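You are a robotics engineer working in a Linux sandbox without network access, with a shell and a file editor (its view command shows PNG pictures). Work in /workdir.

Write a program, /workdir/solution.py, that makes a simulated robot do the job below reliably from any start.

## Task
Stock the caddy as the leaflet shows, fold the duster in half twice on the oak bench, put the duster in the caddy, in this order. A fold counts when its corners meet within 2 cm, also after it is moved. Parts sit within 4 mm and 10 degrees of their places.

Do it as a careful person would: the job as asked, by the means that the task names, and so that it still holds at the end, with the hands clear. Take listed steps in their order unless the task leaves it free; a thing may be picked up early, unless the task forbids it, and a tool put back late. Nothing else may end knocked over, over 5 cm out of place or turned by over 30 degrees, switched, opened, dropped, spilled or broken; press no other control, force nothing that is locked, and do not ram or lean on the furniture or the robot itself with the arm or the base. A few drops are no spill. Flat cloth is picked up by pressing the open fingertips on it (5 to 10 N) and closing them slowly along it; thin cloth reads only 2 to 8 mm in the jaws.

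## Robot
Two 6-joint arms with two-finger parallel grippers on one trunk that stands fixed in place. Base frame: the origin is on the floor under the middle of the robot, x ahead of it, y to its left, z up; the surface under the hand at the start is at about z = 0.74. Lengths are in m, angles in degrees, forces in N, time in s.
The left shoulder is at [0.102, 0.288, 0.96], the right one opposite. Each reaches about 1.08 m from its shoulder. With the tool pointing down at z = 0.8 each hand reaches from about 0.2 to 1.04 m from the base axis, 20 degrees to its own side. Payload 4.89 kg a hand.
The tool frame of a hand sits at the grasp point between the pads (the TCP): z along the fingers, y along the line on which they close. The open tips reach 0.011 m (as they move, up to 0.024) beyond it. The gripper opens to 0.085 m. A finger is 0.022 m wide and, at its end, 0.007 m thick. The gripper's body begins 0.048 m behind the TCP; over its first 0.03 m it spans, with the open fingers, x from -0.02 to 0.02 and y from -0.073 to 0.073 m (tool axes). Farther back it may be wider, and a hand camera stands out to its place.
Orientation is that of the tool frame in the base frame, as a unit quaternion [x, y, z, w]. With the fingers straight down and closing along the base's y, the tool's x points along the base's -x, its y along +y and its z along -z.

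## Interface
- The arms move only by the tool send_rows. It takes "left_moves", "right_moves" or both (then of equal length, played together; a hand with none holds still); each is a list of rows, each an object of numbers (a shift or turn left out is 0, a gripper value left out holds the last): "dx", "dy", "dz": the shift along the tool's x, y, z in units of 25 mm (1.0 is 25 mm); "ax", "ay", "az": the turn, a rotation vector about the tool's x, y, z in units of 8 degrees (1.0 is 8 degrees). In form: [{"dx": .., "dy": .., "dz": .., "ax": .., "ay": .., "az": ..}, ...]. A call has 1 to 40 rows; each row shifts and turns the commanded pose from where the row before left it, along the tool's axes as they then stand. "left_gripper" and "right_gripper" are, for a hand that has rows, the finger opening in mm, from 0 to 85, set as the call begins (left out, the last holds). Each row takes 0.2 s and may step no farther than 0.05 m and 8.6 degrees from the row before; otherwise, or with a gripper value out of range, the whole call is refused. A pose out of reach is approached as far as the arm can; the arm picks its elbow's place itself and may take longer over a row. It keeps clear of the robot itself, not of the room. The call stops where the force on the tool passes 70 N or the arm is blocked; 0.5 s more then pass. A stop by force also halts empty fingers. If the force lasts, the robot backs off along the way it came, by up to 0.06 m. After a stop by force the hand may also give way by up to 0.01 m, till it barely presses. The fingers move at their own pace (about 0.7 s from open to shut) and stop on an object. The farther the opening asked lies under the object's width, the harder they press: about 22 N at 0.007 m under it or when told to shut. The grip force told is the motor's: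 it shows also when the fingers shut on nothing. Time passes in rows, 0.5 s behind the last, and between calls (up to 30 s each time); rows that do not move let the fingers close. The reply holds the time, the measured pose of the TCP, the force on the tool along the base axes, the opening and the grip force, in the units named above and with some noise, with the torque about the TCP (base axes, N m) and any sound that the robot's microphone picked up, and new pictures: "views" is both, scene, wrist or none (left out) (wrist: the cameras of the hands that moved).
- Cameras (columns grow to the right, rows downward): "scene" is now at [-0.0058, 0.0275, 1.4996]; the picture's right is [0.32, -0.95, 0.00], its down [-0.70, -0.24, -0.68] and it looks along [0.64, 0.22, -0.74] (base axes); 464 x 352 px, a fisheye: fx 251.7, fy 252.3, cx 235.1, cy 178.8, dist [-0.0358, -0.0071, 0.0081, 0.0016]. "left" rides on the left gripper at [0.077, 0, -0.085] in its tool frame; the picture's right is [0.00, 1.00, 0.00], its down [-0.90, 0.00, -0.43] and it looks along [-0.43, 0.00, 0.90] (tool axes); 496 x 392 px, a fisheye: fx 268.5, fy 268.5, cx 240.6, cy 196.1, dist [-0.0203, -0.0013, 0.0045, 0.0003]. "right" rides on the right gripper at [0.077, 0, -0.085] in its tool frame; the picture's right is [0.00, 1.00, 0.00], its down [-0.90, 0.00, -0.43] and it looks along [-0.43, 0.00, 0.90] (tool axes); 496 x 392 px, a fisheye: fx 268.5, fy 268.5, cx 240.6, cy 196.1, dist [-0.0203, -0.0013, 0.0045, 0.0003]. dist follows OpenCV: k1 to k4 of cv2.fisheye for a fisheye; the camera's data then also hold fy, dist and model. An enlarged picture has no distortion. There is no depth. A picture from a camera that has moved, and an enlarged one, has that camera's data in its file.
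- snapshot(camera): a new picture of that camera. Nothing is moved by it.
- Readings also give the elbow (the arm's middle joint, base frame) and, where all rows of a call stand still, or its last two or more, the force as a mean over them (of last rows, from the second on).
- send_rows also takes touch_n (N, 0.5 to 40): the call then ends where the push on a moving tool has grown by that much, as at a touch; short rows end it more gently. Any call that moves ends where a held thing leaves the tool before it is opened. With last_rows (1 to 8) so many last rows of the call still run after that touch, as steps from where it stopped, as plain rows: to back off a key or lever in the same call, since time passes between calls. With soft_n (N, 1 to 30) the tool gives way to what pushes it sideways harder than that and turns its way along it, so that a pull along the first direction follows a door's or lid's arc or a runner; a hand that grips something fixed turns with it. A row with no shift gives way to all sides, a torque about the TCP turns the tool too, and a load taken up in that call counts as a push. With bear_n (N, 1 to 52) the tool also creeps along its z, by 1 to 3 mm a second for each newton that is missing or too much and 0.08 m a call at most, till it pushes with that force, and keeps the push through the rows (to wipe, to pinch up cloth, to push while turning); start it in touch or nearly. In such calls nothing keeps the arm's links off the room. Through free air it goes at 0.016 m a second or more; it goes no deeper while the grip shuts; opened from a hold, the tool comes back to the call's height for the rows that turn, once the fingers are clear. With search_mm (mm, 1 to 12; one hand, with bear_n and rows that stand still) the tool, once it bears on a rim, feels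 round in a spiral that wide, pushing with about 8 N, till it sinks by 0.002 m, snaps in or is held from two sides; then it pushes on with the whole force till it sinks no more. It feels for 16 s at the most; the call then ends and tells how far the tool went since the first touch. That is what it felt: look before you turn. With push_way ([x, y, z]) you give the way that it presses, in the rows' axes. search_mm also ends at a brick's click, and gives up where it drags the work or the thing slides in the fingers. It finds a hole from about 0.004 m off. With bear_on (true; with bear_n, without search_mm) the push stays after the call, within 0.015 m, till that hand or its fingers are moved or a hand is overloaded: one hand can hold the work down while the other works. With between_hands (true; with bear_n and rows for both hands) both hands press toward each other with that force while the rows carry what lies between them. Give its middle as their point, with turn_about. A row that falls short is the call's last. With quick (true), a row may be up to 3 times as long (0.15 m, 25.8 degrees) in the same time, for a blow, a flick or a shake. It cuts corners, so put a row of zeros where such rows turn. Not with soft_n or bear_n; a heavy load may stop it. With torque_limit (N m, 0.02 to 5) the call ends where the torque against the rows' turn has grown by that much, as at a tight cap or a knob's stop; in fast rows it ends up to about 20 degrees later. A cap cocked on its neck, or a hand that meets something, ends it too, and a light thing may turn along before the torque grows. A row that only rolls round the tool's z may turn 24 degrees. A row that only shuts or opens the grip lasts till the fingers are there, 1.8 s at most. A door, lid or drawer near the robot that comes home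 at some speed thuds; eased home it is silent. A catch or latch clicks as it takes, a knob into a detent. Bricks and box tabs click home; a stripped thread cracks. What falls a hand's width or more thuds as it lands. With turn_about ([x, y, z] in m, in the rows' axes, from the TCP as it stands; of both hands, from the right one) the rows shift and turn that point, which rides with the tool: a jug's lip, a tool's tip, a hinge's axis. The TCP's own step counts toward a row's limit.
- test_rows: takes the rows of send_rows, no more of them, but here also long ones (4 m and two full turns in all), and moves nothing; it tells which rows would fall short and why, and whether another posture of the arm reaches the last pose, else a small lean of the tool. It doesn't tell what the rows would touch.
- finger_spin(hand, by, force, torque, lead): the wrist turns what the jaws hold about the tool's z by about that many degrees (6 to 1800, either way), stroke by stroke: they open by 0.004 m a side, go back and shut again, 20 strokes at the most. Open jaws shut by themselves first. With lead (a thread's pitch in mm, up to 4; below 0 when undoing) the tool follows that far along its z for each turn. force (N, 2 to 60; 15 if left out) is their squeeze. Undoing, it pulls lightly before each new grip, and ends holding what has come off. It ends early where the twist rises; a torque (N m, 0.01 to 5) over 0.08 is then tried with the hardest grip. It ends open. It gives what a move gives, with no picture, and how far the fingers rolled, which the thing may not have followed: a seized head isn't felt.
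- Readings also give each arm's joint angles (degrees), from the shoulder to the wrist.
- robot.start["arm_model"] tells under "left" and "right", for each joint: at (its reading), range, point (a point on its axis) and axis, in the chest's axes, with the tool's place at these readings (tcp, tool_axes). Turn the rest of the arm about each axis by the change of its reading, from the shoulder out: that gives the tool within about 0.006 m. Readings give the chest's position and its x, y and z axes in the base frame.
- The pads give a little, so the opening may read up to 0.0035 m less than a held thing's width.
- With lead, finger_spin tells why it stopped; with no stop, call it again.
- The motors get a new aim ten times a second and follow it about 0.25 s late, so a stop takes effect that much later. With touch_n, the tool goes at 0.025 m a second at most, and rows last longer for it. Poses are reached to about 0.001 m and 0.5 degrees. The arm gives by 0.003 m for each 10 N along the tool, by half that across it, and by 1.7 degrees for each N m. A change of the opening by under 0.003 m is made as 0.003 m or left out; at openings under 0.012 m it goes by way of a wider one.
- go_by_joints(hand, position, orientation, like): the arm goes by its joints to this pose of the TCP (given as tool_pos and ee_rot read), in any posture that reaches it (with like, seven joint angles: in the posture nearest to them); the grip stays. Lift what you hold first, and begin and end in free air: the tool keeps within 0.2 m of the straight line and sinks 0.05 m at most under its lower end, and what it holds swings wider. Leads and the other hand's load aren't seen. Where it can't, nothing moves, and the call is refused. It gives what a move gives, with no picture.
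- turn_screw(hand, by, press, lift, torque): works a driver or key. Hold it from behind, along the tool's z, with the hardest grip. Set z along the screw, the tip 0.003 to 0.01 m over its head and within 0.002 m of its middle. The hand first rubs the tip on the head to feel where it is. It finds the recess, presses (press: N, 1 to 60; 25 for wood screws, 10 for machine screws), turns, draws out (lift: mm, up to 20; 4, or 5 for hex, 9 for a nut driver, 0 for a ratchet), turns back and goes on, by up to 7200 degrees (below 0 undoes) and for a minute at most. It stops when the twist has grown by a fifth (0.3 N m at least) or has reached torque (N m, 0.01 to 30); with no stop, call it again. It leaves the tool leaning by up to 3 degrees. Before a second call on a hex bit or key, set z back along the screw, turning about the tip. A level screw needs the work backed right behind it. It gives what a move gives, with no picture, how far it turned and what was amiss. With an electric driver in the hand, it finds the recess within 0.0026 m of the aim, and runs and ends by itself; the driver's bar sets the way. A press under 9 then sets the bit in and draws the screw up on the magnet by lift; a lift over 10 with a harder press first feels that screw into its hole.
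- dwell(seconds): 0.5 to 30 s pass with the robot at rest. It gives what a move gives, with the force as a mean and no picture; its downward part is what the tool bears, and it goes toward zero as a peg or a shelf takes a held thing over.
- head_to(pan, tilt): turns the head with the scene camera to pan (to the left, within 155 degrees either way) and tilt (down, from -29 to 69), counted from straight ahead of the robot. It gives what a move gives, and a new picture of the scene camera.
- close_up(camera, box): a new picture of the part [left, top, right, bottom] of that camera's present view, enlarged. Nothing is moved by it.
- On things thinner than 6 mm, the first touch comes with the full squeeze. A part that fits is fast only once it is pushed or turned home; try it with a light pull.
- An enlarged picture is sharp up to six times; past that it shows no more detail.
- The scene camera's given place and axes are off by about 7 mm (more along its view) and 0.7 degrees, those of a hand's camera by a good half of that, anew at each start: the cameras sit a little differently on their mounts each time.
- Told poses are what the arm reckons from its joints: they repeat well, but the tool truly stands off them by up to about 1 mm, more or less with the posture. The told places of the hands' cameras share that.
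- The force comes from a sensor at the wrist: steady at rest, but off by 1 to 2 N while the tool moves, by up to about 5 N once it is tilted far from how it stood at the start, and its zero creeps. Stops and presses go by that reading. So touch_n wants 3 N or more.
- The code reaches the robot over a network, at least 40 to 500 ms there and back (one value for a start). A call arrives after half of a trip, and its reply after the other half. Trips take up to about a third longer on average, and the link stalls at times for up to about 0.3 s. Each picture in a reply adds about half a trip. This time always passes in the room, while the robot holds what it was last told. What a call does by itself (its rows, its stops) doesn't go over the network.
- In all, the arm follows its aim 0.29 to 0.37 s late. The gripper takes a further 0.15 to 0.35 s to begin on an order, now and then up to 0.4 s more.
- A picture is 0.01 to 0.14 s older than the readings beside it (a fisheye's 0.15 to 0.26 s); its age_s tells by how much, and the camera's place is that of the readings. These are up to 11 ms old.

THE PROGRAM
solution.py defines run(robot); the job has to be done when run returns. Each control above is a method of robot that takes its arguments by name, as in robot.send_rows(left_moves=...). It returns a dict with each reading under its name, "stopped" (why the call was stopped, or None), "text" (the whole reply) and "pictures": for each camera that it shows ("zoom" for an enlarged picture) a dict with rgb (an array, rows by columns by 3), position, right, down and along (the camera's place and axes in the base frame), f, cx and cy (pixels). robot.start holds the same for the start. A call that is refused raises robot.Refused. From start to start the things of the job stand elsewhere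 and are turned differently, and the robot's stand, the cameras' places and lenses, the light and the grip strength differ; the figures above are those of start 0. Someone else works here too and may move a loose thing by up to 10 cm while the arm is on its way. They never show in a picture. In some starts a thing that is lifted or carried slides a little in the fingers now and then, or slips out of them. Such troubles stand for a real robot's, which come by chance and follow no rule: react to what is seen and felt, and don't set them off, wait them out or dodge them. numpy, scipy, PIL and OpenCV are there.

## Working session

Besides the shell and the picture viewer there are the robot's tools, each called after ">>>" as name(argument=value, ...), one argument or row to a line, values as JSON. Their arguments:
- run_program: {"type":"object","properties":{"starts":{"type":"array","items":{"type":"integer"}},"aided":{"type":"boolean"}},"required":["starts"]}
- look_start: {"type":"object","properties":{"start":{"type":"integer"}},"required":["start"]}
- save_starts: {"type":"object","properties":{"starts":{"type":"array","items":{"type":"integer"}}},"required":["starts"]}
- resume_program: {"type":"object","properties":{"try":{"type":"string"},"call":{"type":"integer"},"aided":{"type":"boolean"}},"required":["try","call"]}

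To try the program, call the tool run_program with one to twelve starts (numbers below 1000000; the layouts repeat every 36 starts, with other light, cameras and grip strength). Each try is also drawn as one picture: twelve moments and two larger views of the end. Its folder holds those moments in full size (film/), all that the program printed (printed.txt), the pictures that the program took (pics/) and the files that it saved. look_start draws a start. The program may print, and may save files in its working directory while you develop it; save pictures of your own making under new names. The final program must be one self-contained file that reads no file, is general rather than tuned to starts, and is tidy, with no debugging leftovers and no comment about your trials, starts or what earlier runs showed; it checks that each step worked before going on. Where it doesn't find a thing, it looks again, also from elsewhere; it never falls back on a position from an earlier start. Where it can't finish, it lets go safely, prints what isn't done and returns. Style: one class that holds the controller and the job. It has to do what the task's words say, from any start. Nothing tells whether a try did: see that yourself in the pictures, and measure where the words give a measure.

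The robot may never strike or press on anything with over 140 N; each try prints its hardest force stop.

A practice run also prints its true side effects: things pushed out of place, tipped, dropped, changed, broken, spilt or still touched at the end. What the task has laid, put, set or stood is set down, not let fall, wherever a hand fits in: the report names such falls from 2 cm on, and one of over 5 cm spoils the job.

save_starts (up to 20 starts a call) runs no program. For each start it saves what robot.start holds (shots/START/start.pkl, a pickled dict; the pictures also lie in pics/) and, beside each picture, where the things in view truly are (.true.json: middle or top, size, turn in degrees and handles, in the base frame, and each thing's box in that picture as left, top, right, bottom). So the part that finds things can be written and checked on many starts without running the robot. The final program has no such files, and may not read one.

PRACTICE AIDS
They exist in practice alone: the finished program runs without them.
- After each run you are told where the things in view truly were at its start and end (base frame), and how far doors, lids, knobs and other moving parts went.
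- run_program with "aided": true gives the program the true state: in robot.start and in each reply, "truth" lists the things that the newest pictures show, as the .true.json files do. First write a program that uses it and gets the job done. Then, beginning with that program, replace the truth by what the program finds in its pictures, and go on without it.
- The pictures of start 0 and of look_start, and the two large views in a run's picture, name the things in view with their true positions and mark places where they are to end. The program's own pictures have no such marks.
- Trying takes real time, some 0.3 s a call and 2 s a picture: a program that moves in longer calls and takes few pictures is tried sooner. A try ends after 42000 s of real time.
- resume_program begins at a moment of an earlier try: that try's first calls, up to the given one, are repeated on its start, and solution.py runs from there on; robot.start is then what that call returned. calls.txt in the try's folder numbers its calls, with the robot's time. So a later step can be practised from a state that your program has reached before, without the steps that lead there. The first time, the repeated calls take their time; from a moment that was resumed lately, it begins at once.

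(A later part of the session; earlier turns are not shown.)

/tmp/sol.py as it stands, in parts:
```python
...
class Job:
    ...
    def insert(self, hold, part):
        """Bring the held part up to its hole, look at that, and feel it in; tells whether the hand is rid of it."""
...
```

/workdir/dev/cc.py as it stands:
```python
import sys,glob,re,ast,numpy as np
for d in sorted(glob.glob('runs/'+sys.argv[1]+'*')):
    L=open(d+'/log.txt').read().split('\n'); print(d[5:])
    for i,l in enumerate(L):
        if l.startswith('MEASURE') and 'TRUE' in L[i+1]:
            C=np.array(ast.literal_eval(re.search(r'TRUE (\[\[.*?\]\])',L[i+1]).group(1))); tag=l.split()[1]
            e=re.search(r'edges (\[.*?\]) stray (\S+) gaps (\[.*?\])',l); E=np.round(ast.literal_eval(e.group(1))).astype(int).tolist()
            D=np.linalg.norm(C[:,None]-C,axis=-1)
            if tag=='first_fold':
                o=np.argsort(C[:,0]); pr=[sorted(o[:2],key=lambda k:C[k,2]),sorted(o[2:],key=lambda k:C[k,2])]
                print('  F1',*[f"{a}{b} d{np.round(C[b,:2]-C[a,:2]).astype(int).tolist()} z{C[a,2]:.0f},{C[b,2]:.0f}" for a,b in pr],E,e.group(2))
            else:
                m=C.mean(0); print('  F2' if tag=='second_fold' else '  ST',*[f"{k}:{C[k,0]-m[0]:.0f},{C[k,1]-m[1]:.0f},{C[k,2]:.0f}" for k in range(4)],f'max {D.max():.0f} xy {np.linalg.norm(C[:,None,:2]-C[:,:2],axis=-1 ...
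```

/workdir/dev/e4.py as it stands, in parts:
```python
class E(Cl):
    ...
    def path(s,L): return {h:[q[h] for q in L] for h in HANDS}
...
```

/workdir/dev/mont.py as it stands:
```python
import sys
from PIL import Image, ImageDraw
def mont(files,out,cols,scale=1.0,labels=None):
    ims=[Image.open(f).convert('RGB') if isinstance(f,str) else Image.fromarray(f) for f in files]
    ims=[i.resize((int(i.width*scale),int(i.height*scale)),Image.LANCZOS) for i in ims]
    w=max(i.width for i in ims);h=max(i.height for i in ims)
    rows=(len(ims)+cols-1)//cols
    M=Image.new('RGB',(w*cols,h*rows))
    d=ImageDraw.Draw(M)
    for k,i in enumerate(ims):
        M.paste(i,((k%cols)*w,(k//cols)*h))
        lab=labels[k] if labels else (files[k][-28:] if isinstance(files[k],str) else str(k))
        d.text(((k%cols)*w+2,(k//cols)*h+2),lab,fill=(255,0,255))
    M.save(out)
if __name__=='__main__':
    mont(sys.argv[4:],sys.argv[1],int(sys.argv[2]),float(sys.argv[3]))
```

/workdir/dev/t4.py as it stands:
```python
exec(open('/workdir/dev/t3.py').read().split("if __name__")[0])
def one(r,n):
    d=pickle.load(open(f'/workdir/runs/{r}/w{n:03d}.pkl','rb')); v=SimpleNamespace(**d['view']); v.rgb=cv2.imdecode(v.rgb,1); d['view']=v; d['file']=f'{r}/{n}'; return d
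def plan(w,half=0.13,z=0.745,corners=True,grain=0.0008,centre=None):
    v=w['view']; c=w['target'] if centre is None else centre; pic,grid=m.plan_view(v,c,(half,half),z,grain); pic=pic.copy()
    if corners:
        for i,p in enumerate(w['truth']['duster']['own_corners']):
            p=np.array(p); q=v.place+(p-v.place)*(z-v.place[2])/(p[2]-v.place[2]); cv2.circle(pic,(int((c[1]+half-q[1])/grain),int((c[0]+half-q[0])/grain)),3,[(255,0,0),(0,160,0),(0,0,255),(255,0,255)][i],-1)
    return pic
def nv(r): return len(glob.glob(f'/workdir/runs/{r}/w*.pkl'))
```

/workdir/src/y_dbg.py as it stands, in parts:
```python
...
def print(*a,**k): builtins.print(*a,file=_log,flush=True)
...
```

```bash
cd /workdir && sed -n '/PICK air puffer (.right/,$p' runs/045_start185/log.txt | sed -E 's/ real [0-9]+//; s/array//; s/ +/ /g' | cut -c1-130 > /tmp/l.txt; wc -l /tmp/l.txt; grep -v "truth:" /tmp/l.txt | sed -n '1p;8,16p'; echo ...; tail -6 /tmp/l.txt; sed -n '/def low_way/,/def release/p' src/d_2stock.py
```

```text
678 /tmp/l.txt
PICK air puffer ('right', 0, 0.0344, ([ 0.48 , 0.131, 0.791, 41.219, 0.215, 0.081])) t 214 c 143 w 58
INHAND air p ang 0 d [-7.5, 0.0, 3.5] -8 best 0.70 gain 0.02 truemid-exp [-0.6, -0.1, 1.6] tilt 1 w 65
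INHAND air p ang 0 d [-7.5, 0.0, 3.5] -8 best 0.68 gain 0.01 truemid-exp [-0.8, -0.3, 1.6] tilt 0 w 66
INHAND air p ang 0 d [-7.5, -0.0, 3.5] -8 best 0.69 gain 0.02 truemid-exp [-0.3, -0.2, 1.1] tilt 1 w 67
INHAND air p ang 0 d [-7.5, 0.0, 3.5] -8 best 0.69 gain 0.01 truemid-exp [-0.6, -0.3, 1.7] tilt 0 w 68
INHAND air p ang 0 d [-7.5, 0.0, 3.5] -8 best 0.68 gain 0.01 truemid-exp [-0.9, 0.0, 1.2] tilt 0 w 69
INHAND air p ang 0 d [-7.5, -0.0, 3.5] -8 best 0.61 gain 0.02 truemid-exp [-1.0, -0.4, 1.8] tilt 0 w 70
INHAND air p ang 0 d [-7.5, -0.0, 3.5] -8 best 0.52 gain 0.02 truemid-exp [-0.3, -0.2, 1.6] tilt 0 w 71
HOLE None
INSERT air puffer False t 236 c 170 w 72
...
 truth: air puffer [0.495, -0.081, 0.805] tilt 0 yaw 22.0 c 857
INHAND air p ang 0 d [-7.5, 0.0, 3.5] -8 best 0.69 gain 0.01 truemid-exp [-0.5, -0.3, 1.4] tilt 0 w 380
 truth: air puffer [0.512, -0.113, 0.804] tilt 0 yaw 22.0 c 859
INHAND air p ang 0 d [-7.5, 0.0, 3.5] -8 best 0.68 gain 0.00 truemid-exp [-0.9, -0.6, 1.8] tilt 0 w 381
 truth: air puffer [0.528, -0.145, 0.831] tilt 0 yaw 23.0 c 861
TROUBLE 'time cap'
    def low_way(self, hold, part, goal):
        """Poses that take the held part to a goal close over the bench, round or over what stands in between."""
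        load = np.array(hand_balls(part, 0) + balls(part, hold.foot, hold.axis))
        things, ends = self.things(part), np.array([self.pose(hold.hand), goal])
        ends[:, 4] = [q[4:] @ direction(q[3]) for q in ends]
        near = ends.copy()
        near[:, 0] = np.clip(near[:, 0], self.edge + 0.06, self.edge + 0.27)
        ways = []
        across = unit(np.cross(near[1, :3] - near[0, :3], UP)[:2])
        for share, aside in product((0.1, 0.5, 0.9), np.arange(-0.12, 0.13, 0.04)):
            middle = shifted(near[0] + share * (near[1] - near[0]), across * aside)
            middle[0] = np.clip(middle[0], self.edge + 0.06, self.edge + 0.27)
            stops = [ends[0], near[0], middle, near[1], ends[1]]
            way = [pose(q[:3], q[3], q[4] * direction(q[3])) for a, b in zip(stops, stops[1:])
                   for q in np.linspace(a, b, 1 + int(np.ceil(np.max(np.abs(b - a)[:5] / [0.011, 0.011, 1, 8, 8]))))[1:]]
            way = np.array([self.pose(hold.hand), *way])
            way[:, 2] = maximum_filter1d([lowest_z(q, load, things) for q in way], 3)
            cost = np.sum(way[:, 2] - BENCH_Z - 0.04 + 0.5 * np.maximum(0, self.edge + 0.12 - way[:, 0]))
            ways.append((cost, way))
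        way = min(ways, key=lambda entry: entry[0])[1]
        way[:2, 2] = np.maximum(way[:2, 2], ends[0, 2] + 0.008)
        way[-2:, 2] = np.maximum(way[-2:, 2], goal[2])
        way[:, 2] = grey_closing(way[:, 2], 5)
        return [*way, goal]

    def carry(self, hold, part, goal):
        """Bring the held part to a pose, stretch by stretch; tells whether it got there, held as before."""
        way = self.low_way(hold, part, goal)
        for stretch in np.array_split(way, (len(way) + 2) // 3):
            self.move(hold.hand, *stretch, step=0.016, rest=1)
            if not self.keeps(hold, part) or self.has_slid(hold, part):
                return False
        return True

    def has_slid(self, hold, part):
        """Look whether the part has slid or swung in the jaws, and if so note how it sits now."""
        place, turn = self.place(hold.hand), self.turn(hold.hand)
        middle = place + turn.apply(hold.foot + 0.03 * hold.axis)
        view = self.weigh(self.enlarge(hold.hand, middle, np.full(3, 0.04)), [part])
        seats = []
        for slide, swing in product(np.arange(0, 0.04, 0.004), range(-32, 33, 8)):
            spin = Rotation.from_euler("y", swing, degrees=True)
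            foot, axis = spin.apply(hold.foot + turn.inv().apply(-slide * UP)), spin.apply(hold.axis)
            total, area = agreement(view, part, place + turn.apply(foot), turn.apply(axis))
            same = slide < 0.006 and not swing
            if same or place[2] + turn.apply(foot)[2] > BENCH_Z - 0.005:
                seats.append((total, same, dict(foot=foot, axis=axis, angle=hold.angle + swing)))
        best, _, seat = max(seats, key=lambda entry: entry[0])
        steady = max(total for total, same, _ in seats if same)
        area = agreement(view, part, place + turn.apply(hold.foot), turn.apply(hold.axis))[1]
        self.debug('INHAND', hold, seat, best, steady, area)
        if best < max(steady + 0.14 * area, 0.25 * area):
            return False
        vars(hold).update(seat)
        return True

    def keeps(self, hold, part):
        """Whether the part is still held; if not, it is to be looked for under the hand."""
        if self.state["stopped"]:
            self.wait([hold.hand], 3)
        if self.holds(hold.hand, part):
            return True
        self.note(part, at(self.place(hold.hand), BENCH_Z), UP)
        self.release(hold.hand, part)
        return False

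    def note(self, part, foot, axis):
        self.seen[part.name] = SimpleNamespace(foot=foot, axis=axis, middle=foot + MIDDLE * axis)

    def relay_place(self, part):
        """A free spot on the bench that both hands reach."""
        things = [thing for thing in (self.heap, self.board, rectangle(self.caddy, CADDY)) if thing is not None]
        others = [fit.middle for name, fit in self.seen.items() if name != part.name]

        def merit(spot):
            room = min([outside(thing, spot) for thing in things] + [np.linalg.norm(spot - o[:2]) - 0.045 for o in others])
            reach = max(np.linalg.norm(spot - axis) for axis in BASE_AXIS.values())
            return min(room, 0.065) + 0.4 * min(spot[0] - self.edge, 0.12) - max(0, reach - 0.8) - 0.01 * abs(spot[1] - self.work[1])

        return max((np.array([self.edge + x, self.work[1] + y]) for x in np.arange(0.06, 0.21, 0.01)
                    for y in np.arange(-0.2, 0.21, 0.01)), key=merit)

    def set_down(self, hold, part, attempt):
        """Stand the held part on the relay spot or, if it is held crosswise, lay it there."""
        hand, spot = hold.hand, at(self.relay_place(part), BENCH_Z)
        for _ in range(5):
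            if abs(hold.angle) < 60:
                foot, axis, goals = spot, UP, self.roomiest(hold, part, spot)
            else:
                pointing, way = (-115, 110, -80)[attempt % 3], np.sign(hold.angle)
                axis = at(direction(pointing), 0)
                foot = spot - MIDDLE * axis + UP * part.width / 2
                yaw = self.easy_yaw(hand, foot, pointing + 90 - 90 * way, 360)
                goals = [self.held_at(hold, foot, way * (part.rest - 1), yaw)]
            goal = next((goal for goal in goals if self.in_reach(hand, goal)), goals[0])
            if self.carry(hold, part, shifted(goal, dz=0.018)):
                break
            if not self.keeps(hold, part):
                return
        self.move(hand, shifted(self.pose(hand), dz=goal[2] - 0.025 - self.place(hand)[2]), step=0.003, touch_n=3)
        self.note(part, foot, axis)
        self.release(hand, part)

    def insert(self, hold, part):
        """Bring the held part up to its hole, look at that, and feel it in; tells whether the hand is rid of it."""
        hand, expected = hold.hand, placed(self.caddy, HOLES[part.hole])
        seats = self.roomiest(hold, part, at(expected, CADDY_Z - HOLE_DEPTH))
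        seat = next(seat for seat in seats if 45 < abs(seat[3] - self.caddy[2]) < 100)
        if not self.carry(hold, part, shifted(seat, -0.07 * direction(self.caddy[2]), HOLE_DEPTH + 0.018)):
            return not self.keeps(hold, part)
        hole = fit_hole(self.enlarge(hand, at(expected, HOLE_Z), (0.04, 0.04, 0)), expected, HOLE_RADII[part.hole])
        self.debug('HOLE', None if hole is None else (hole - expected).round(4))
        if hole is None or np.linalg.norm(hole - expected) > 0.006:
            return False
        seat = shifted(seat, hole - expected)
        if not self.carry(hold, part, shifted(seat, dz=HOLE_DEPTH + 0.016)):
            return not self.keeps(hold, part)
        for search in ({}, {}, {"search_mm": 4}):
            if not self.keeps(hold, part):
                return True
            if search:
                self.wait([hand], 3, bear_n=10, **search)
            else:
                self.move(hand, shifted(seat, dz=-0.004), step=0.003, touch_n=10)
            self.debug('TOUCH', round(self.place(hand)[2] - seat[2], 4), self.state[hand + '_wrist_force'], seat[3])
            if self.place(hand)[2] < seat[2] + 0.007:
                self.note(part, at(hole, CADDY_Z - HOLE_DEPTH), UP)
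                self.release(hand, part)
                return True
        self.move(hand, shifted(self.pose(hand), dz=0.02), step=0.01)
        return not self.keeps(hold, part)

    def missing_parts(self):
        """Look at the caddy; gives the parts that do not stand in their holes."""
        view = self.find_caddy()
        view.evidence = colour_evidence(view, view.scale)
        missing = []
        for part in PARTS:
            hole = placed(self.caddy, HOLES[part.hole])
            visible = SimpleNamespace(**dict(vars(part), heights=np.maximum(part.heights, HOLE_DEPTH)))
            feet = [at(hole + [x, y], CADDY_Z - HOLE_DEPTH) for x in (-0.003, 0, 0.003) for y in (-0.003, 0, 0.003)]
            total, area = max((agreement(view, visible, foot, UP) for foot in feet), key=lambda sums: sums[0])
            self.debug('seated', part.name, round(total / area, 2))
            if total > 0.1 * area:
                self.note(part, feet[4], UP)
            else:
                missing.append(part)
        return missing

    def stock_part(self, part):
        """Pass the part on, from wherever it is, until the right hand has tried it in its hole."""
        last = None
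        for attempt in range(10):
            fit = self.find_part(part)
            moved = last is None or np.linalg.norm(fit.foot - last.foot) > 0.004
            last, hold = fit, self.pick(part, fit, moved)
            if hold is None:
                continue
            ready = hold.hand == "right" and hold.angle == 0
            if ready and self.insert(hold, part):
                return
            self.set_down(hold, part, attempt)
            if ready:
                return
        raise Trouble(f"the {part.name} could not be brought to its hole")

    def stock(self):
        missing = PARTS
        for _ in range(16):
            self.stock_part(missing[0])
            missing = self.missing_parts()
            if not missing:
                return
        raise Trouble("the parts would not stay in their holes")
```

```bash
cd /workdir && grep -E "^(HOLE|CADDY)" /tmp/l.txt | cut -c1-70 | head -8; sed -n '/def fit_hole/,/^def remounted/p' src/b_1caddy.py; python - <<'E'
exec(open('/workdir/dev/t4.py').read())
from PIL import Image
w=one('045_start185',72); v=w['view']; print(w['by'],w['target'],v.scale, v.place)
a=cv2.resize(v.rgb,(400,360)); b=cv2.resize(plan(w,0.045,z=w['target'][2],corners=False,grain=0.00025),(360,360))
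Image.fromarray(np.hstack([a,b])).save('/tmp/a.png')
E
```

```text
HOLE None
CADDY [ 0.5467 -0.2768 0. ] [0.548, -0.276, 0.755] t 268 c 202 w 86
HOLE None
CADDY [ 0.5467 -0.2768 0. ] [0.548, -0.276, 0.755] t 341 c 270 w 117
HOLE None
CADDY [ 0.5467 -0.2768 0. ] [0.548, -0.276, 0.755] t 415 c 338 w 148
HOLE None
CADDY [ 0.5467 -0.2768 0. ] [0.548, -0.276, 0.755] t 488 c 404 w 177
def fit_hole(view, centre, radius):
    """Middle of the dark round hole near centre; None if there is none."""
    picture, grid = plan_view(view, centre, (radius + 0.02,) * 2, HOLE_Z)
    reach = int(radius * 1000) + 4
    disc = np.hypot(*np.indices((2 * reach + 1,) * 2) - reach) > radius * 1000
    column, row = cv2.minMaxLoc(cv2.matchTemplate(picture[..., 1], np.uint8(disc), cv2.TM_CCOEFF_NORMED))[3]
    centre = grid[row + reach, column + reach]
    light = cv2.GaussianBlur(np.log(view.rgb.mean(-1) + 8), (0, 0), 1)
    rays = direction(np.arange(0, 360, 6)).T
    for slack in (0.004, 0.002):
        steps = radius + np.arange(-slack, slack, 0.0001)
        points = centre + rays[:, None] * steps[:, None]
        pixels = project(view, np.dstack([points, np.full(points.shape[:2], HOLE_Z)]))
        rise = gaussian_filter1d(map_coordinates(light, pixels.T[::-1], order=1).T, 4, order=1)
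        rim = points[np.arange(len(rays)), rise.argmax(1)]
        fit = least_squares(lambda p: (np.hypot(*(rim - p[:2]).T) - p[2]) * 1000, [*centre, radius],
                            loss="cauchy", f_scale=0.4)
        centre = fit.x[:2]
    round_enough = np.mean(np.abs(fit.fun) < 0.8) > 0.7 and abs(fit.x[2] - radius) < 0.0015
    return centre if round_enough and np.median(rise.max(1)) > 0.006 else None


def remounted(view, error):
['stock', 'stock_part', 'insert', 'insert'] [ 0.6487 -0.2528  0.7685] 4098.223714783555 [ 0.5246 -0.3036  0.9193]
```

View /tmp/a.png

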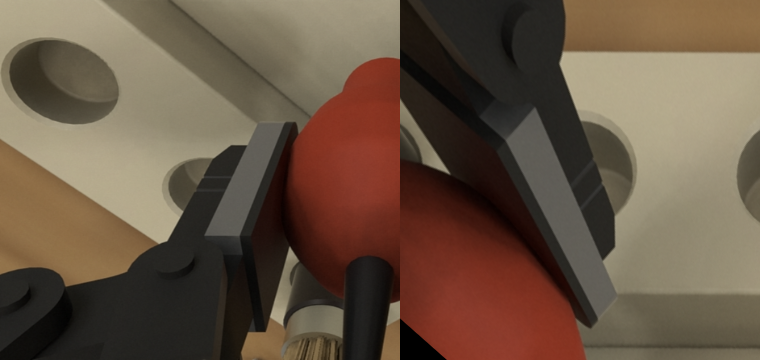

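```bash
cd /workdir && sed -n '/def roomiest/,/^    def [a-z_]*(self/p' src/d_2stock.py | head -20; grep -h "^TOUCH" runs/045_start*/log.txt | awk '{print $NF}' | sort -n | uniq -c | tr '\n' ' '
```

```text
    def roomiest(self, hold, part, foot):
        """The hand's poses for an upright part, best first."""
        middle = self.easy_yaw(hold.hand, foot, 0, 1)
        goals = [self.held_at(hold, foot, 0, middle + turn) for turn in range(-105, 106, 15)]
        return sorted(goals, key=lambda goal: abs(goal[3] - middle) / 30000 - min(self.clearance(goal, part), 0.025))

    def grips(self, part, fit):
      1 -61.0       3 -60.0       2 -59.0       3 -57.0       5 -56.0       4 -55.0       4 -51.0       1 -50.0       9 -47.0       1 -45.0      47 got       1 45.0       1 47.0       2 48.0       1 49.0       1 51.0       1 53.0       6 54.0       1 56.0       7 58.0       1 59.0       1 64.0       1 67.0       1 68.0 
```

>>> run_program(
  starts=[216,217,220,221,223,227,235,236,237,238,246,249],
  aided=true,
)

```text
start 216: the program ran to its end; ended at 403 s after 177 calls; force stops 0; side effects: none; picture: runs/064_start216/film.png
truly, at the start (base frame, m): stubby brush middle [0.499, 0.344, 0.786], turned -158.0 degrees; air puffer middle [0.643, 0.434, 0.795], turned 141.0 degrees; cleaner bottle middle [0.582, 0.459, 0.785], turned 41.0 degrees; swab tube middle [0.435, 0.467, 0.783], turned -29.0 degrees; duster middle [0.638, 0.136, 0.759], its own corners [[0.581, 0.112, 0.741], [0.549, 0.187, 0.741], [0.624, 0.121, 0.776], [0.659, 0.076, 0.741]], 21% lying open; oak bench top [0.678, 0.08, 0.74], turned -90.0 degrees; caddy top [0.521, -0.225, 0.746], turned -90.0 degrees; caddy middle [0.548, -0.225, 0.755], turned -90.0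 degrees; cleaning job board middle [0.548, 0.415, 0.744], turned -90.0 degrees; leaflet middle [0.846, 0.062, 0.873], turned -99.0 degrees
truly, at the end (base frame, m): stubby brush middle [0.499, 0.344, 0.786], turned -158.0 degrees; air puffer middle [0.643, 0.434, 0.795], turned 141.0 degrees; cleaner bottle middle [0.582, 0.459, 0.785], turned 41.0 degrees; swab tube middle [0.435, 0.467, 0.783], turned -29.0 degrees; duster middle [0.51, -0.227, 0.75], its own corners [[0.434, -0.303, 0.749], [0.437, -0.301, 0.747], [0.441, -0.297, 0.759], [0.437, -0.3, 0.75]], 26% lying open; oak bench top [0.678, 0.08, 0.74], turned -90.0 degrees; caddy top [0.521, -0.225, 0.746], turned -90.0 degrees; cleaning job board middle [0.548, 0.415, 0.744], turned -90.0 degrees

start 217: the program ran to its end; ended at 431 s after 177 calls; force stops 0; side effects: none; picture: runs/064_start217/film.png
truly, at the start (base frame, m): stubby brush middle [0.679, 0.363, 0.786], turned -134.0 degrees; air puffer middle [0.487, 0.298, 0.795], turned -100.0 degrees; cleaner bottle middle [0.474, 0.385, 0.785], turned 51.0 degrees; swab tube middle [0.609, 0.349, 0.783], turned -93.0 degrees; duster middle [0.688, 0.004, 0.761], its own corners [[0.632, -0.032, 0.741], [0.588, 0.053, 0.741], [0.728, -0.046, 0.779], [0.7, -0.05, 0.745]], 21% lying open; caddy top [0.571, -0.325, 0.746], turned -90.0 degrees; cleaning job board middle [0.59, 0.311, 0.744], turned -91.0 degrees; caddy middle [0.598, -0.325, 0.755], turned -90.0 degrees; leaflet middle [0.874, 0.041, 0.873], turned -96.0 degrees
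truly, at the end (base frame, m): stubby brush middle [0.679, 0.363, 0.786], turned -134.0 degrees; air puffer middle [0.487, 0.298, 0.795], turned -100.0 degrees; cleaner bottle middle [0.474, 0.385, 0.785], turned 51.0 degrees; swab tube middle [0.609, 0.349, 0.783], turned -93.0 degrees; duster middle [0.565, -0.33, 0.75], its own corners [[0.491, -0.404, 0.747], [0.493, -0.402, 0.753], [0.491, -0.403, 0.752], [0.487, -0.406, 0.749]], 27% lying open; oak bench top [0.728, -0.02, 0.74], turned -90.0 degrees; caddy top [0.571, -0.325, 0.746], turned -90.0 degrees; cleaning job board middle [0.59, 0.311, 0.744], turned -91.0 degrees; caddy middle [0.598, -0.325, 0.755], turned -90.0 degrees

start 220: the program ran to its end; ended at 382 s after 147 calls; force stops 0; side effects: none; picture: runs/064_start220/film.png
truly, at the start (base frame, m): stubby brush middle [0.639, 0.45, 0.786], turned -144.0 degrees; air puffer middle [0.513, 0.48, 0.795], turned -8.0 degrees; cleaner bottle middle [0.668, 0.387, 0.785], turned 97.0 degrees; swab tube middle [0.597, 0.461, 0.783], turned 119.0 degrees; duster middle [0.718, 0.129, 0.762], its own corners [[0.663, 0.102, 0.741], [0.637, 0.184, 0.741], [0.799, 0.139, 0.741], [0.748, 0.027, 0.741]], 22% lying open; oak bench top [0.778, 0.13, 0.74], turned -90.0 degrees; caddy top [0.621, -0.175, 0.746], turned -90.0 degrees; cleaning job board middle [0.623, 0.431, 0.744], turned -103.0 degrees; caddy middle [0.648, -0.175, 0.755], turned -90.0 degrees
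truly, at the end (base frame, m): stubby brush middle [0.639, 0.45, 0.786], turned -144.0 degrees; air puffer middle [0.513, 0.48, 0.795], turned -8.0 degrees; cleaner bottle middle [0.668, 0.387, 0.785], turned 97.0 degrees; swab tube middle [0.597, 0.461, 0.783], turned 119.0 degrees; duster middle [0.609, -0.175, 0.75], its own corners [[0.537, -0.246, 0.756], [0.534, -0.25, 0.753], [0.532, -0.251, 0.749], [0.545, -0.253, 0.747]], 26% lying open; oak bench top [0.778, 0.13, 0.74], turned -90.0 degrees; caddy top [0.621, -0.175, 0.746], turned -90.0 degrees; cleaning job board middle [0.623, 0.431, 0.744], turned -103.0 degrees

start 221: the program ran to its end; ended at 457 s after 183 calls; force stops 0; side effects: none; picture: runs/064_start221/film.png
truly, at the start (base frame, m): stubby brush middle [0.577, 0.311, 0.786], turned -43.0 degrees; air puffer middle [0.426, 0.362, 0.795], turned 84.0 degrees; cleaner bottle middle [0.454, 0.432, 0.785], turned 13.0 degrees; swab tube middle [0.665, 0.39, 0.783], turned 20.0 degrees; duster middle [0.619, 0.037, 0.759], its own corners [[0.56, -0.011, 0.741], [0.527, 0.083, 0.741], [0.69, 0.001, 0.741], [0.666, -0.058, 0.741]], 22% lying open; oak bench top [0.678, 0.03, 0.74], turned -90.0 degrees; caddy top [0.521, -0.275, 0.746], turned -90.0 degrees; caddy middle [0.548, -0.275, 0.755], turned -90.0 degrees; cleaning job board middle [0.548, 0.365, 0.744], turned -90.0 degrees; leaflet middle [0.851, 0.035, 0.873], turned -96.0 degrees; door lever middle [1.022, 0.662, 1.021], turned to -0.0 degrees (shut 0.0, open 40.0)
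truly, at the end (base frame, m): stubby brush middle [0.577, 0.311, 0.786], turned -43.0 degrees; air puffer middle [0.426, 0.362, 0.795], turned 84.0 degrees; cleaner bottle middle [0.454, 0.432, 0.785], turned 13.0 degrees; swab tube middle [0.665, 0.39, 0.783], turned 20.0 degrees; duster middle [0.512, -0.276, 0.75], its own corners [[0.438, -0.351, 0.752], [0.435, -0.352, 0.75], [0.433, -0.345, 0.747], [0.448, -0.354, 0.757]], 27% lying open; oak bench top [0.678, 0.03, 0.74], turned -90.0 degrees; caddy top [0.521, -0.275, 0.746], turned -90.0 degrees; cleaning job board middle [0.548, 0.365, 0.744], turned -90.0 degrees; caddy middle [0.548, -0.275, 0.755], turned -90.0 degrees
truly, parts that move: door lever turns from 0 (shut) to 40 (open) degrees: -0 at the start, -0 to -0 on the way, -0 at the end

start 223: the program ran to its end; ended at 332 s after 147 calls; force stops 0; side effects: none; picture: runs/064_start223/film.png
truly, at the start (base frame, m): stubby brush middle [0.58, 0.335, 0.786], turned 75.0 degrees; air puffer middle [0.772, 0.321, 0.795], turned -52.0 degrees; cleaner bottle middle [0.665, 0.342, 0.785], turned -105.0 degrees; swab tube middle [0.535, 0.411, 0.783], turned -122.0 degrees; duster middle [0.701, 0.087, 0.759], its own corners [[0.617, 0.042, 0.743], [0.614, 0.15, 0.741], [0.683, 0.078, 0.789], [0.701, -0.018, 0.741]], 22% lying open; oak bench top [0.778, 0.03, 0.74], turned -90.0 degrees; caddy top [0.621, -0.275, 0.746], turned -90.0 degrees; cleaning job board middle [0.648, 0.365, 0.744], turned -90.0 degrees; caddy middle [0.648, -0.275, 0.755], turned -90.0 degrees
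truly, at the end (base frame, m): stubby brush middle [0.58, 0.335, 0.786], turned 75.0 degrees; air puffer middle [0.772, 0.321, 0.795], turned -52.0 degrees; cleaner bottle middle [0.665, 0.342, 0.785], turned -105.0 degrees; swab tube middle [0.535, 0.411, 0.783], turned -122.0 degrees; duster middle [0.613, -0.279, 0.75], its own corners [[0.54, -0.35, 0.761], [0.536, -0.352, 0.755], [0.537, -0.352, 0.75], [0.554, -0.341, 0.747]], 27% lying open; oak bench top [0.778, 0.03, 0.74], turned -90.0 degrees; caddy top [0.621, -0.275, 0.746], turned -90.0 degrees; cleaning job board middle [0.648, 0.365, 0.744], turned -90.0 degrees

start 227: the program ran to its end; ended at 574 s after 218 calls; force stops 0; side effects: none; picture: runs/064_start227/film.png
truly, at the start (base frame, m): stubby brush middle [0.706, 0.239, 0.786], turned -50.0 degrees; air puffer middle [0.658, 0.329, 0.795], turned -95.0 degrees; cleaner bottle middle [0.574, 0.37, 0.785], turned -78.0 degrees; swab tube middle [0.623, 0.257, 0.783], turned -23.0 degrees; duster middle [0.633, -0.03, 0.761], its own corners [[0.58, -0.069, 0.741], [0.535, 0.012, 0.743], [0.632, -0.047, 0.795], [0.679, -0.14, 0.741]], 22% lying open; oak bench top [0.728, -0.02, 0.74], turned -90.0 degrees; caddy top [0.571, -0.325, 0.746], turned -90.0 degrees; cleaning job board middle [0.593, 0.312, 0.744], turned -90.0 degrees; caddy middle [0.598, -0.325, 0.755], turned -90.0 degrees; leaflet middle [0.864, -0.035, 0.873], turned -94.0 degrees
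truly, at the end (base frame, m): stubby brush middle [0.706, 0.239, 0.786], turned -50.0 degrees; air puffer middle [0.658, 0.329, 0.795], turned -95.0 degrees; cleaner bottle middle [0.574, 0.37, 0.785], turned -78.0 degrees; swab tube middle [0.623, 0.257, 0.783], turned -23.0 degrees; duster middle [0.561, -0.326, 0.75], its own corners [[0.485, -0.402, 0.748], [0.489, -0.399, 0.747], [0.489, -0.4, 0.755], [0.491, -0.402, 0.754]], 27% lying open; oak bench top [0.728, -0.02, 0.74], turned -90.0 degrees; caddy top [0.571, -0.325, 0.746], turned -90.0 degrees; cleaning job board middle [0.593, 0.312, 0.744], turned -90.0 degrees; caddy middle [0.598, -0.325, 0.755], turned -90.0 degrees

start 235: the program ran to its end; ended at 366 s after 154 calls; force stops 0; side effects: none; picture: runs/064_start235/film.png
truly, at the start (base frame, m): stubby brush middle [0.449, 0.42, 0.786], turned 143.0 degrees; air puffer middle [0.629, 0.445, 0.795], turned 53.0 degrees; cleaner bottle middle [0.52, 0.475, 0.785], turned 163.0 degrees; swab tube middle [0.573, 0.465, 0.783], turned -62.0 degrees; duster middle [0.647, 0.155, 0.759], its own corners [[0.586, 0.107, 0.741], [0.547, 0.196, 0.747], [0.656, 0.119, 0.786], [0.716, 0.085, 0.741]], 21% lying open; caddy top [0.521, -0.175, 0.746], turned -90.0 degrees; cleaning job board middle [0.539, 0.432, 0.744], turned -96.0 degrees; caddy middle [0.548, -0.175, 0.755], turned -90.0 degrees; leaflet middle [0.846, 0.233, 0.873], turned -81.0 degrees
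truly, at the end (base frame, m): stubby brush middle [0.449, 0.42, 0.786], turned 143.0 degrees; air puffer middle [0.629, 0.445, 0.795], turned 53.0 degrees; cleaner bottle middle [0.52, 0.475, 0.785], turned 163.0 degrees; swab tube middle [0.573, 0.465, 0.783], turned -62.0 degrees; duster middle [0.497, -0.179, 0.751], its own corners [[0.428, -0.247, 0.757], [0.428, -0.254, 0.75], [0.431, -0.255, 0.748], [0.444, -0.239, 0.747]], 26% lying open; oak bench top [0.678, 0.13, 0.74], turned -90.0 degrees; caddy top [0.521, -0.175, 0.746], turned -90.0 degrees; cleaning job board middle [0.539, 0.432, 0.744], turned -96.0 degrees

start 236: the program ran to its end; ended at 387 s after 170 calls; force stops 0; side effects: none; picture: runs/064_start236/film.png
truly, at the start (base frame, m): stubby brush middle [0.635, 0.315, 0.786], turned -50.0 degrees; air puffer middle [0.575, 0.363, 0.795], turned 119.0 degrees; cleaner bottle middle [0.654, 0.38, 0.785], turned 6.0 degrees; swab tube middle [0.489, 0.259, 0.783], turned 29.0 degrees; duster middle [0.673, 0.027, 0.758], its own corners [[0.613, -0.005, 0.741], [0.573, 0.067, 0.741], [0.671, 0.001, 0.785], [0.709, -0.049, 0.741]], 20% lying open; oak bench top [0.728, -0.02, 0.74], turned -90.0 degrees; caddy top [0.571, -0.325, 0.746], turned -90.0 degrees; cleaning job board middle [0.575, 0.306, 0.744], turned -86.0 degrees; caddy middle [0.598, -0.325, 0.755], turned -90.0 degrees; leaflet middle [0.863, 0.055, 0.873], turned -85.0 degrees
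truly, at the end (base frame, m): stubby brush middle [0.635, 0.315, 0.786], turned -50.0 degrees; air puffer middle [0.575, 0.363, 0.795], turned 119.0 degrees; cleaner bottle middle [0.654, 0.38, 0.785], turned 6.0 degrees; swab tube middle [0.489, 0.259, 0.783], turned 29.0 degrees; duster middle [0.552, -0.327, 0.752], its own corners [[0.475, -0.392, 0.771], [0.478, -0.386, 0.77], [0.471, -0.388, 0.766], [0.48, -0.394, 0.766]], 25% lying open; oak bench top [0.728, -0.02, 0.74], turned -90.0 degrees; caddy top [0.571, -0.325, 0.746], turned -90.0 degrees; cleaning job board middle [0.575, 0.306, 0.744], turned -86.0 degrees; caddy middle [0.598, -0.325, 0.755], turned -90.0 degrees

start 237: the program ran to its end; ended at 525 s after 201 calls; force stops 0; side effects: none; picture: runs/064_start237/film.png
truly, at the start (base frame, m): stubby brush middle [0.66, 0.36, 0.786], turned 60.0 degrees; air puffer middle [0.579, 0.372, 0.795], turned 180.0 degrees; cleaner bottle middle [0.423, 0.393, 0.785], turned 11.0 degrees; swab tube middle [0.522, 0.349, 0.783], turned -94.0 degrees; duster middle [0.608, 0.079, 0.759], its own corners [[0.544, 0.026, 0.741], [0.499, 0.112, 0.741], [0.695, 0.069, 0.741], [0.625, -0.015, 0.742]], 25% lying open; oak bench top [0.678, 0.08, 0.74], turned -90.0 degrees; caddy top [0.521, -0.225, 0.746], turned -90.0 degrees; caddy middle [0.548, -0.225, 0.755], turned -90.0 degrees; cleaning job board middle [0.54, 0.392, 0.744], turned -100.0 degrees; leaflet middle [0.835, 0.139, 0.873], turned -101.0 degrees
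truly, at the end (base frame, m): stubby brush middle [0.66, 0.36, 0.786], turned 60.0 degrees; air puffer middle [0.579, 0.372, 0.795], turned 180.0 degrees; cleaner bottle middle [0.423, 0.393, 0.785], turned 11.0 degrees; swab tube middle [0.522, 0.349, 0.783], turned -94.0 degrees; duster middle [0.513, -0.225, 0.75], its own corners [[0.436, -0.3, 0.749], [0.455, -0.282, 0.764], [0.443, -0.298, 0.747], [0.439, -0.302, 0.748]], 27% lying open; oak bench top [0.678, 0.08, 0.74], turned -90.0 degrees; caddy top [0.521, -0.225, 0.746], turned -90.0 degrees; cleaning job board middle [0.54, 0.392, 0.744], turned -100.0 degrees

start 238: the program ran to its end; ended at 404 s after 165 calls; force stops 0; side effects: none; picture: runs/064_start238/film.png
truly, at the start (base frame, m): stubby brush middle [0.493, 0.339, 0.786], turned 45.0 degrees; air puffer middle [0.668, 0.241, 0.795], turned -75.0 degrees; cleaner bottle middle [0.543, 0.32, 0.785], turned -101.0 degrees; swab tube middle [0.654, 0.387, 0.783], turned -114.0 degrees; duster middle [0.606, -0.007, 0.757], its own corners [[0.545, -0.045, 0.741], [0.492, 0.009, 0.744], [0.672, -0.014, 0.741], [0.618, -0.083, 0.746]], 25% lying open; oak bench top [0.678, -0.02, 0.74], turned -90.0 degrees; caddy top [0.521, -0.325, 0.746], turned -90.0 degrees; cleaning job board middle [0.548, 0.315, 0.744], turned -90.0 degrees; caddy middle [0.548, -0.325, 0.755], turned -90.0 degrees; leaflet middle [0.863, 0.05, 0.873], turned -95.0 degrees
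truly, at the end (base frame, m): stubby brush middle [0.493, 0.339, 0.786], turned 45.0 degrees; air puffer middle [0.668, 0.241, 0.795], turned -75.0 degrees; cleaner bottle middle [0.543, 0.32, 0.785], turned -101.0 degrees; swab tube middle [0.654, 0.387, 0.783], turned -114.0 degrees; duster middle [0.516, -0.329, 0.75], its own corners [[0.436, -0.403, 0.747], [0.438, -0.404, 0.749], [0.436, -0.389, 0.75], [0.452, -0.404, 0.762]], 27% lying open; oak bench top [0.678, -0.02, 0.74], turned -90.0 degrees; caddy top [0.521, -0.325, 0.746], turned -90.0 degrees; cleaning job board middle [0.548, 0.315, 0.744], turned -90.0 degrees; caddy middle [0.548, -0.325, 0.755], turned -90.0 degrees

start 246: the program ran to its end; ended at 416 s after 165 calls; force stops 0; side effects: none; picture: runs/064_start246/film.png
truly, at the start (base frame, m): stubby brush middle [0.428, 0.379, 0.786], turned -46.0 degrees; air puffer middle [0.624, 0.477, 0.795], turned 162.0 degrees; cleaner bottle middle [0.554, 0.369, 0.785], turned 150.0 degrees; swab tube middle [0.449, 0.488, 0.783], turned -84.0 degrees; duster middle [0.586, 0.073, 0.765], its own corners [[0.539, 0.035, 0.741], [0.49, 0.108, 0.743], [0.593, 0.055, 0.799], [0.655, -0.02, 0.747]], 20% lying open; oak bench top [0.678, 0.08, 0.74], turned -90.0 degrees; caddy top [0.521, -0.225, 0.746], turned -90.0 degrees; cleaning job board middle [0.548, 0.415, 0.744], turned -90.0 degrees; caddy middle [0.548, -0.225, 0.755], turned -90.0 degrees; leaflet middle [0.852, 0.146, 0.873], turned -90.0 degrees
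truly, at the end (base frame, m): stubby brush middle [0.428, 0.379, 0.786], turned -46.0 degrees; air puffer middle [0.624, 0.477, 0.795], turned 162.0 degrees; cleaner bottle middle [0.554, 0.369, 0.785], turned 150.0 degrees; swab tube middle [0.449, 0.488, 0.783], turned -84.0 degrees; duster middle [0.515, -0.225, 0.75], its own corners [[0.446, -0.3, 0.761], [0.444, -0.302, 0.747], [0.441, -0.303, 0.749], [0.444, -0.299, 0.759]], 26% lying open; oak bench top [0.678, 0.08, 0.74], turned -90.0 degrees; caddy top [0.521, -0.225, 0.746], turned -90.0 degrees; cleaning job board middle [0.548, 0.415, 0.744], turned -90.0 degrees

start 249: the program ran to its end; ended at 351 s after 152 calls; force stops 0; side effects: none; picture: runs/064_start249/film.png
truly, at the start (base frame, m): stubby brush middle [0.589, 0.396, 0.786], turned 54.0 degrees; air puffer middle [0.441, 0.32, 0.795], turned -110.0 degrees; cleaner bottle middle [0.619, 0.285, 0.785], turned 160.0 degrees; swab tube middle [0.51, 0.387, 0.783], turned -91.0 degrees; duster middle [0.644, 0.099, 0.762], its own corners [[0.591, 0.085, 0.748], [0.562, 0.159, 0.741], [0.637, 0.084, 0.784], [0.677, 0.015, 0.741]], 20% lying open; oak bench top [0.678, 0.03, 0.74], turned -90.0 degrees; caddy top [0.521, -0.275, 0.746], turned -90.0 degrees; cleaning job board middle [0.547, 0.354, 0.744], turned -87.0 degrees; leaflet middle [0.806, 0.028, 0.873], turned -92.0 degrees; caddy middle [0.548, -0.275, 0.755], turned -90.0 degrees
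truly, at the end (base frame, m): stubby brush middle [0.589, 0.396, 0.786], turned 54.0 degrees; air puffer middle [0.441, 0.32, 0.795], turned -110.0 degrees; cleaner bottle middle [0.619, 0.285, 0.785], turned 160.0 degrees; swab tube middle [0.51, 0.387, 0.783], turned -91.0 degrees; duster middle [0.515, -0.278, 0.75], its own corners [[0.44, -0.353, 0.75], [0.439, -0.35, 0.751], [0.447, -0.349, 0.761], [0.441, -0.353, 0.748]], 27% lying open; oak bench top [0.678, 0.03, 0.74], turned -90.0 degrees; caddy top [0.521, -0.275, 0.746], turned -90.0 degrees; cleaning job board middle [0.547, 0.354, 0.744], turned -87.0 degrees; caddy middle [0.548, -0.275, 0.755], turned -90.0 degrees
```

```bash
cd /workdir; python dev/cc.py 064 | cut -c1-150; for d in runs/064_*; do echo ${d#runs/064_start} $(grep -E "^(JUT|SHORT|STOP|Folding|TROUBLE)" $d/log.txt | cut -c1-60) $(grep "^JAWS" $d/log.txt | sed 's/.*open//') it $(sed '/MEASURE/q' $d/log.txt | grep -c SURVEY) sl $(grep -c "MEASURE slide" $d/log.txt); done
```

```text
064_start216
  F1 23 d[1, 5] z-15,-5 10 d[5, 1] z1,2 [155, 312, 159, 310] 7.7
  F2 0:3,4,2 1:-1,2,1 2:-3,-6,13 3:0,-0,4 max 15 xy 11 [161, 160, 160, 160] 3.4
  ST 0:-3,-3,0 1:2,-2,-3 2:2,5,12 3:-0,1,3 max 17 xy 9 [159, 159, 160, 158] 4.5
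  ST 0:-2,-4,-6 1:4,-2,-10 2:0,4,10 3:-2,0,2 max 21 xy 9 [159, 158, 160, 155] 4.3
  ST 0:-3,-3,9 1:-0,-1,7 2:4,3,19 3:-0,0,10 max 14 xy 9 [158, 156, 159, 157] 2.5
064_start217
  F1 12 d[0, 4] z0,1 03 d[2, 2] z1,4 [156, 312, 157, 316] 5.0
  F2 0:3,-0,1 1:-4,-2,10 2:-2,0,8 3:3,2,3 max 12 xy 9 [161, 158, 160, 157] 3.2
  ST 0:-2,0,-1 1:3,3,8 2:1,0,7 3:-2,-4,2 max 11 xy 9 [160, 155, 160, 157] 4.5
  ST 0:0,0,-8 1:2,3,7 2:1,0,5 3:-3,-3,0 max 15 xy 8 [160, 155, 159, 156] 4.8
  ST 0:0,-0,7 1:2,2,13 2:0,1,12 3:-4,-2,9 max 8 xy 7 [158, 156, 158, 157] 3.2
064_start220
  F1 01 d[-3, 11] z-26,-6 32 d[11, 2] z1,3 [154, 307, 161, 311] 8.5
  F2 0:-9,-5,22 1:8,-1,7 2:6,3,3 3:-4,2,1 max 25 xy 17 [162, 160, 161, 160] 5.7
  ST 0:2,6,19 1:-6,-0,2 2:-2,-4,-2 3:6,-1,-1 max 24 xy 12 [161, 160, 160, 158] 5.6
  ST 0:0,4,16 1:-3,0,13 2:-5,-1,9 3:8,-3,7 max 14 xy 13 [158, 161, 158, 153] 4.5
064_start221
  F1 30 d[-1, 1] z-5,-4 21 d[-6, 11] z1,5 [156, 308, 159, 318] 8.9
  F2 0:0,2,7 1:0,4,6 2:8,-6,1 3:-8,1,9 max 19 xy 17 [162, 157, 158, 160] 3.8
  ST 0:-0,-1,4 1:-0,-3,3 2:-6,6,-6 3:8,-1,9 max 22 xy 16 [158, 156, 162, 157] 4.0
  ST 0:-0,-0,12 1:-4,-2,10 2:-6,6,7 3:10,-4,17 max 20 xy 17 [160, 158, 158, 156] 2.5
064_start223
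  F1 01 d[-1, 6] z-17,-8 32 d[17, 15] z1,3 [157, 312, 159, 304] 7.3
  F2 0:2,1,15 1:4,5,9 2:4,4,4 3:-11,-11,1 max 23 xy 22 [160, 160, 158, 158] 3.2
  ST 0:-3,-2,13 1:-5,-5,8 2:-4,-4,-1 3:11,10,1 max 23 xy 22 [158, 155, 161, 158] 4.2
  ST 0:-2,-1,21 1:-6,-3,15 2:-5,-3,10 3:12,8,7 max 23 xy 21 [158, 157, 159, 157] 3.4
064_start227
  F1 23 d[8, 7] z-1,1 01 d[-5, -8] z1,3 [153, 311, 160, 317] 7.3
  F2 0:4,2,2 1:2,-4,1 2:-2,-1,8 3:-4,2,7 max 10 xy 8 [160, 159, 160, 161] 3.7
  ST 0:-2,-2,-10 1:1,2,-11 2:-1,0,4 3:2,-2,3 max 15 xy 5 [159, 156, 160, 158] 3.6
  ST 0:-1,-2,-11 1:2,3,-12 2:-2,1,3 3:0,-1,2 max 16 xy 6 [159, 156, 160, 156] 4.5
  ST 0:-4,-1,8 1:0,2,7 2:0,1,15 3:2,-1,14 max 8 xy 6 [158, 159, 158, 157] 2.7
064_start235
  F1 01 d[-5, 10] z-24,0 32 d[19, 16] z1,3 [157, 313, 158, 306] 9.3
  F2 0:2,-4,23 1:10,6,5 2:3,7,3 3:-15,-9,1 max 29 xy 29 [161, 160, 160, 166] 6.2
  ST 0:-3,4,22 1:-10,-5,3 2:-3,-7,3 3:15,9,1 max 29 xy 29 [160, 165, 162, 158] 6.4
  ST 0:-3,4,21 1:-9,-6,1 2:-3,-6,2 3:15,8,1 max 28 xy 28 [159, 165, 162, 155] 6.0
  ST 0:-5,2,17 1:-5,-5,10 2:-2,-6,8 3:11,10,7 max 22 xy 22 [158, 149, 160, 154] 4.3
064_start236
  F1 01 d[2, -9] z-9,-9 23 d[-4, 4] z1,9 [158, 318, 162, 310] 5.4
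  F2 0:5,2,10 1:-5,-4,11 2:2,-2,1 3:-3,4,9 max 12 xy 11 [161, 159, 162, 162] 4.2
  ST 0:-7,-1,8 1:4,3,10 2:-1,1,-8 3:3,-3,9 max 19 xy 12 [162, 161, 161, 159] 4.5
  ST 0:-1,-2,31 1:2,4,30 2:-5,2,26 3:4,-4,26 max 11 xy 11 [160, 148, 158, 158] 3.4
064_start237
  F1 10 d[-5, 10] z-20,-8 23 d[-1, 5] z1,2 [155, 316, 159, 303] 4.4
  F2 0:6,6,3 1:-11,-17,18 2:2,3,1 3:2,8,2 max 32 xy 29 [160, 158, 161, 160] 2.2
  ST 0:-5,-4,-8 1:7,16,17 2:-1,-4,-11 3:-2,-8,-7 max 36 xy 27 [159, 158, 160, 156] 5.9
  ST 0:-7,-4,9 1:12,14,24 2:-0,-2,7 3:-4,-6,8 max 30 xy 26 [158, 159, 159, 158] 2.6
064_start238
  F1 32 d[-6, -18] z-13,-11 01 d[-6, 3] z1,9 [156, 319, 158, 308] 5.0
  F2 0:4,3,1 1:-0,6,7 2:4,-11,4 3:-8,3,20 max 25 xy 19 [160, 156, 161, 160] 4.2
  ST 0:-3,-2,-6 1:1,-6,1 2:-5,11,1 3:7,-3,18 max 26 xy 18 [160, 159, 159, 156] 5.1
  ST 0:-4,-3,7 1:-2,-4,9 2:-4,11,10 3:12,-4,22 max 25 xy 22 [159, 160, 158, 155] 2.7
064_start246
  F1 03 d[-3, 2] z-20,-8 12 d[6, 2] z1,2 [158, 310, 161, 315] 8.9
  F2 0:-4,-2,18 1:-1,1,1 2:4,2,3 3:0,-2,14 max 18 xy 9 [161, 161, 160, 160] 3.0
  ST 0:2,2,15 1:2,-1,-4 2:-3,-2,-1 3:-2,2,9 max 19 xy 6 [159, 158, 162, 160] 3.8
  ST 0:2,1,21 1:0,-1,7 2:-3,-2,9 3:0,2,19 max 14 xy 6 [156, 159, 161, 158] 2.8
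064_start249
  F1 21 d[-2, 5] z-15,-1 30 d[2, 1] z2,4 [158, 312, 159, 312] 6.0
  F2 0:2,3,4 1:4,-2,4 2:-5,-3,15 3:-0,2,2 max 15 xy 9 [161, 160, 159, 158] 2.7
  ST 0:-1,-3,-1 1:-4,2,-1 2:4,3,12 3:0,-2,-2 max 15 xy 8 [158, 158, 161, 158] 3.2
  ST 0:-2,-2,10 1:-3,1,11 2:5,2,21 3:-1,-2,8 max 15 xy 8 [156, 155, 161, 157] 2.3
216 JUT [20.5, 24.1] JUT [24.1, 20.1] [2.5, 2.5] [4.0, 5.5] it 6 sl 2
217 JUT [23.5, 24.5] JUT [24.3, 20.3] [2.7, 2.7] [3.9, 4.5] it 6 sl 2
220 JUT [22.5, 28.0] JUT [26.5, 23.8] [2.9, 2.4] [4.0, 4.5] it 5 sl 1
221 JUT [23.5, 28.5] JUT [27.9, 21.9] [2.4, 2.4] [4.1, 4.1] it 7 sl 1
223 JUT [19.5, 26.5] JUT [24.7, 18.7] [2.4, 2.4] [4.1, 6.1] it 5 sl 1
227 JUT [23.5, 21.5] JUT [25.6, 19.6] [2.7, 2.4] [4.1, 4.4] it 8 sl 2
235 JUT [23.5, 26.7] JUT [23.3, 24.3] [3.2, 2.4] [4.1, 6.4] it 5 sl 2
236 JUT [20.5, 31.5] JUT [21.0, 22.7] [2.3, 2.3] [3.9, 3.9] it 6 sl 1
237 JUT [18.0, 27.5] JUT [25.7, 21.7] [2.4, 2.4] [4.1, 5.1] it 8 sl 1
238 STOP c 44 stopped in row 1 (right hand): the held thing left JUT [23.5, 27.5] JUT [22.4, 21.4] [2.3, 2.3] [5.2, 4.0] it 6 sl 1
246 JUT [23.5, 23.5] JUT [26.0, 17.0] [3.0, 2.2] [4.1, 4.1] it 6 sl 1
249 JUT [24.5, 26.5] JUT [25.4, 18.4] [2.4, 2.4] [4.1, 4.8] it 5 sl 1
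```

```bash
cd /workdir && cat > dev/k.py <<'E'
exec(open('/workdir/dev/t4.py').read())
import sys,re,ast; sys.path.insert(0,'/workdir/dev')
from mont import mont
F=[]
for r in sys.argv[1:]:
    L=open(f'/workdir/runs/{r}/log.txt').read().split('\n'); W={}
    for i,l in enumerate(L):
        if l.startswith(('SHEET','MEASURE')): W[l.split()[l[0]=='M']]=int(L[i+1].split()[-1])
    def crop(w,c,h=0.04,g=0.0005): return plan(w,h,z=0.743,grain=g,centre=np.array(c))
    w=one(r,W['SHEET']); F.append(cv2.resize(plan(w,0.2,grain=0.001,centre=np.mean(w['truth']['duster']['own_corners'],0)),(160,160),interpolation=cv2.INTER_AREA)); C=np.array(w['truth']['duster']['own_corners'])
    far=C[np.argsort(-C[:,0])[:2]]; far=far[np.argsort(-far[:,1])]; F+=[crop(w,c) for c in far]
    w=one(r,W['first_fold']); C=np.array(w['truth']['duster']['own_corners']); o=np.argsort(-C[:,0]); F+=[crop(w,C[o[:2]].mean(0)),crop(w,C[o[2:]].mean(0))]
    for t in('second_fold','stow'):
        w=one(r,W[t]); F.append(crop(w,np.mean(w['truth']['duster']['own_corners'],0)))
    w=one(r,W['stow']); F.append(cv2.resize(plan(w,0.12,grain=0.001,z=0.75),(160,160),interpolation=cv2.INTER_AREA))
mont(F,"/tmp/a.png",8,1)
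E
python dev/k.py 064_start{220,221,223,235,236,237,238}
```

```text
(no output)
```

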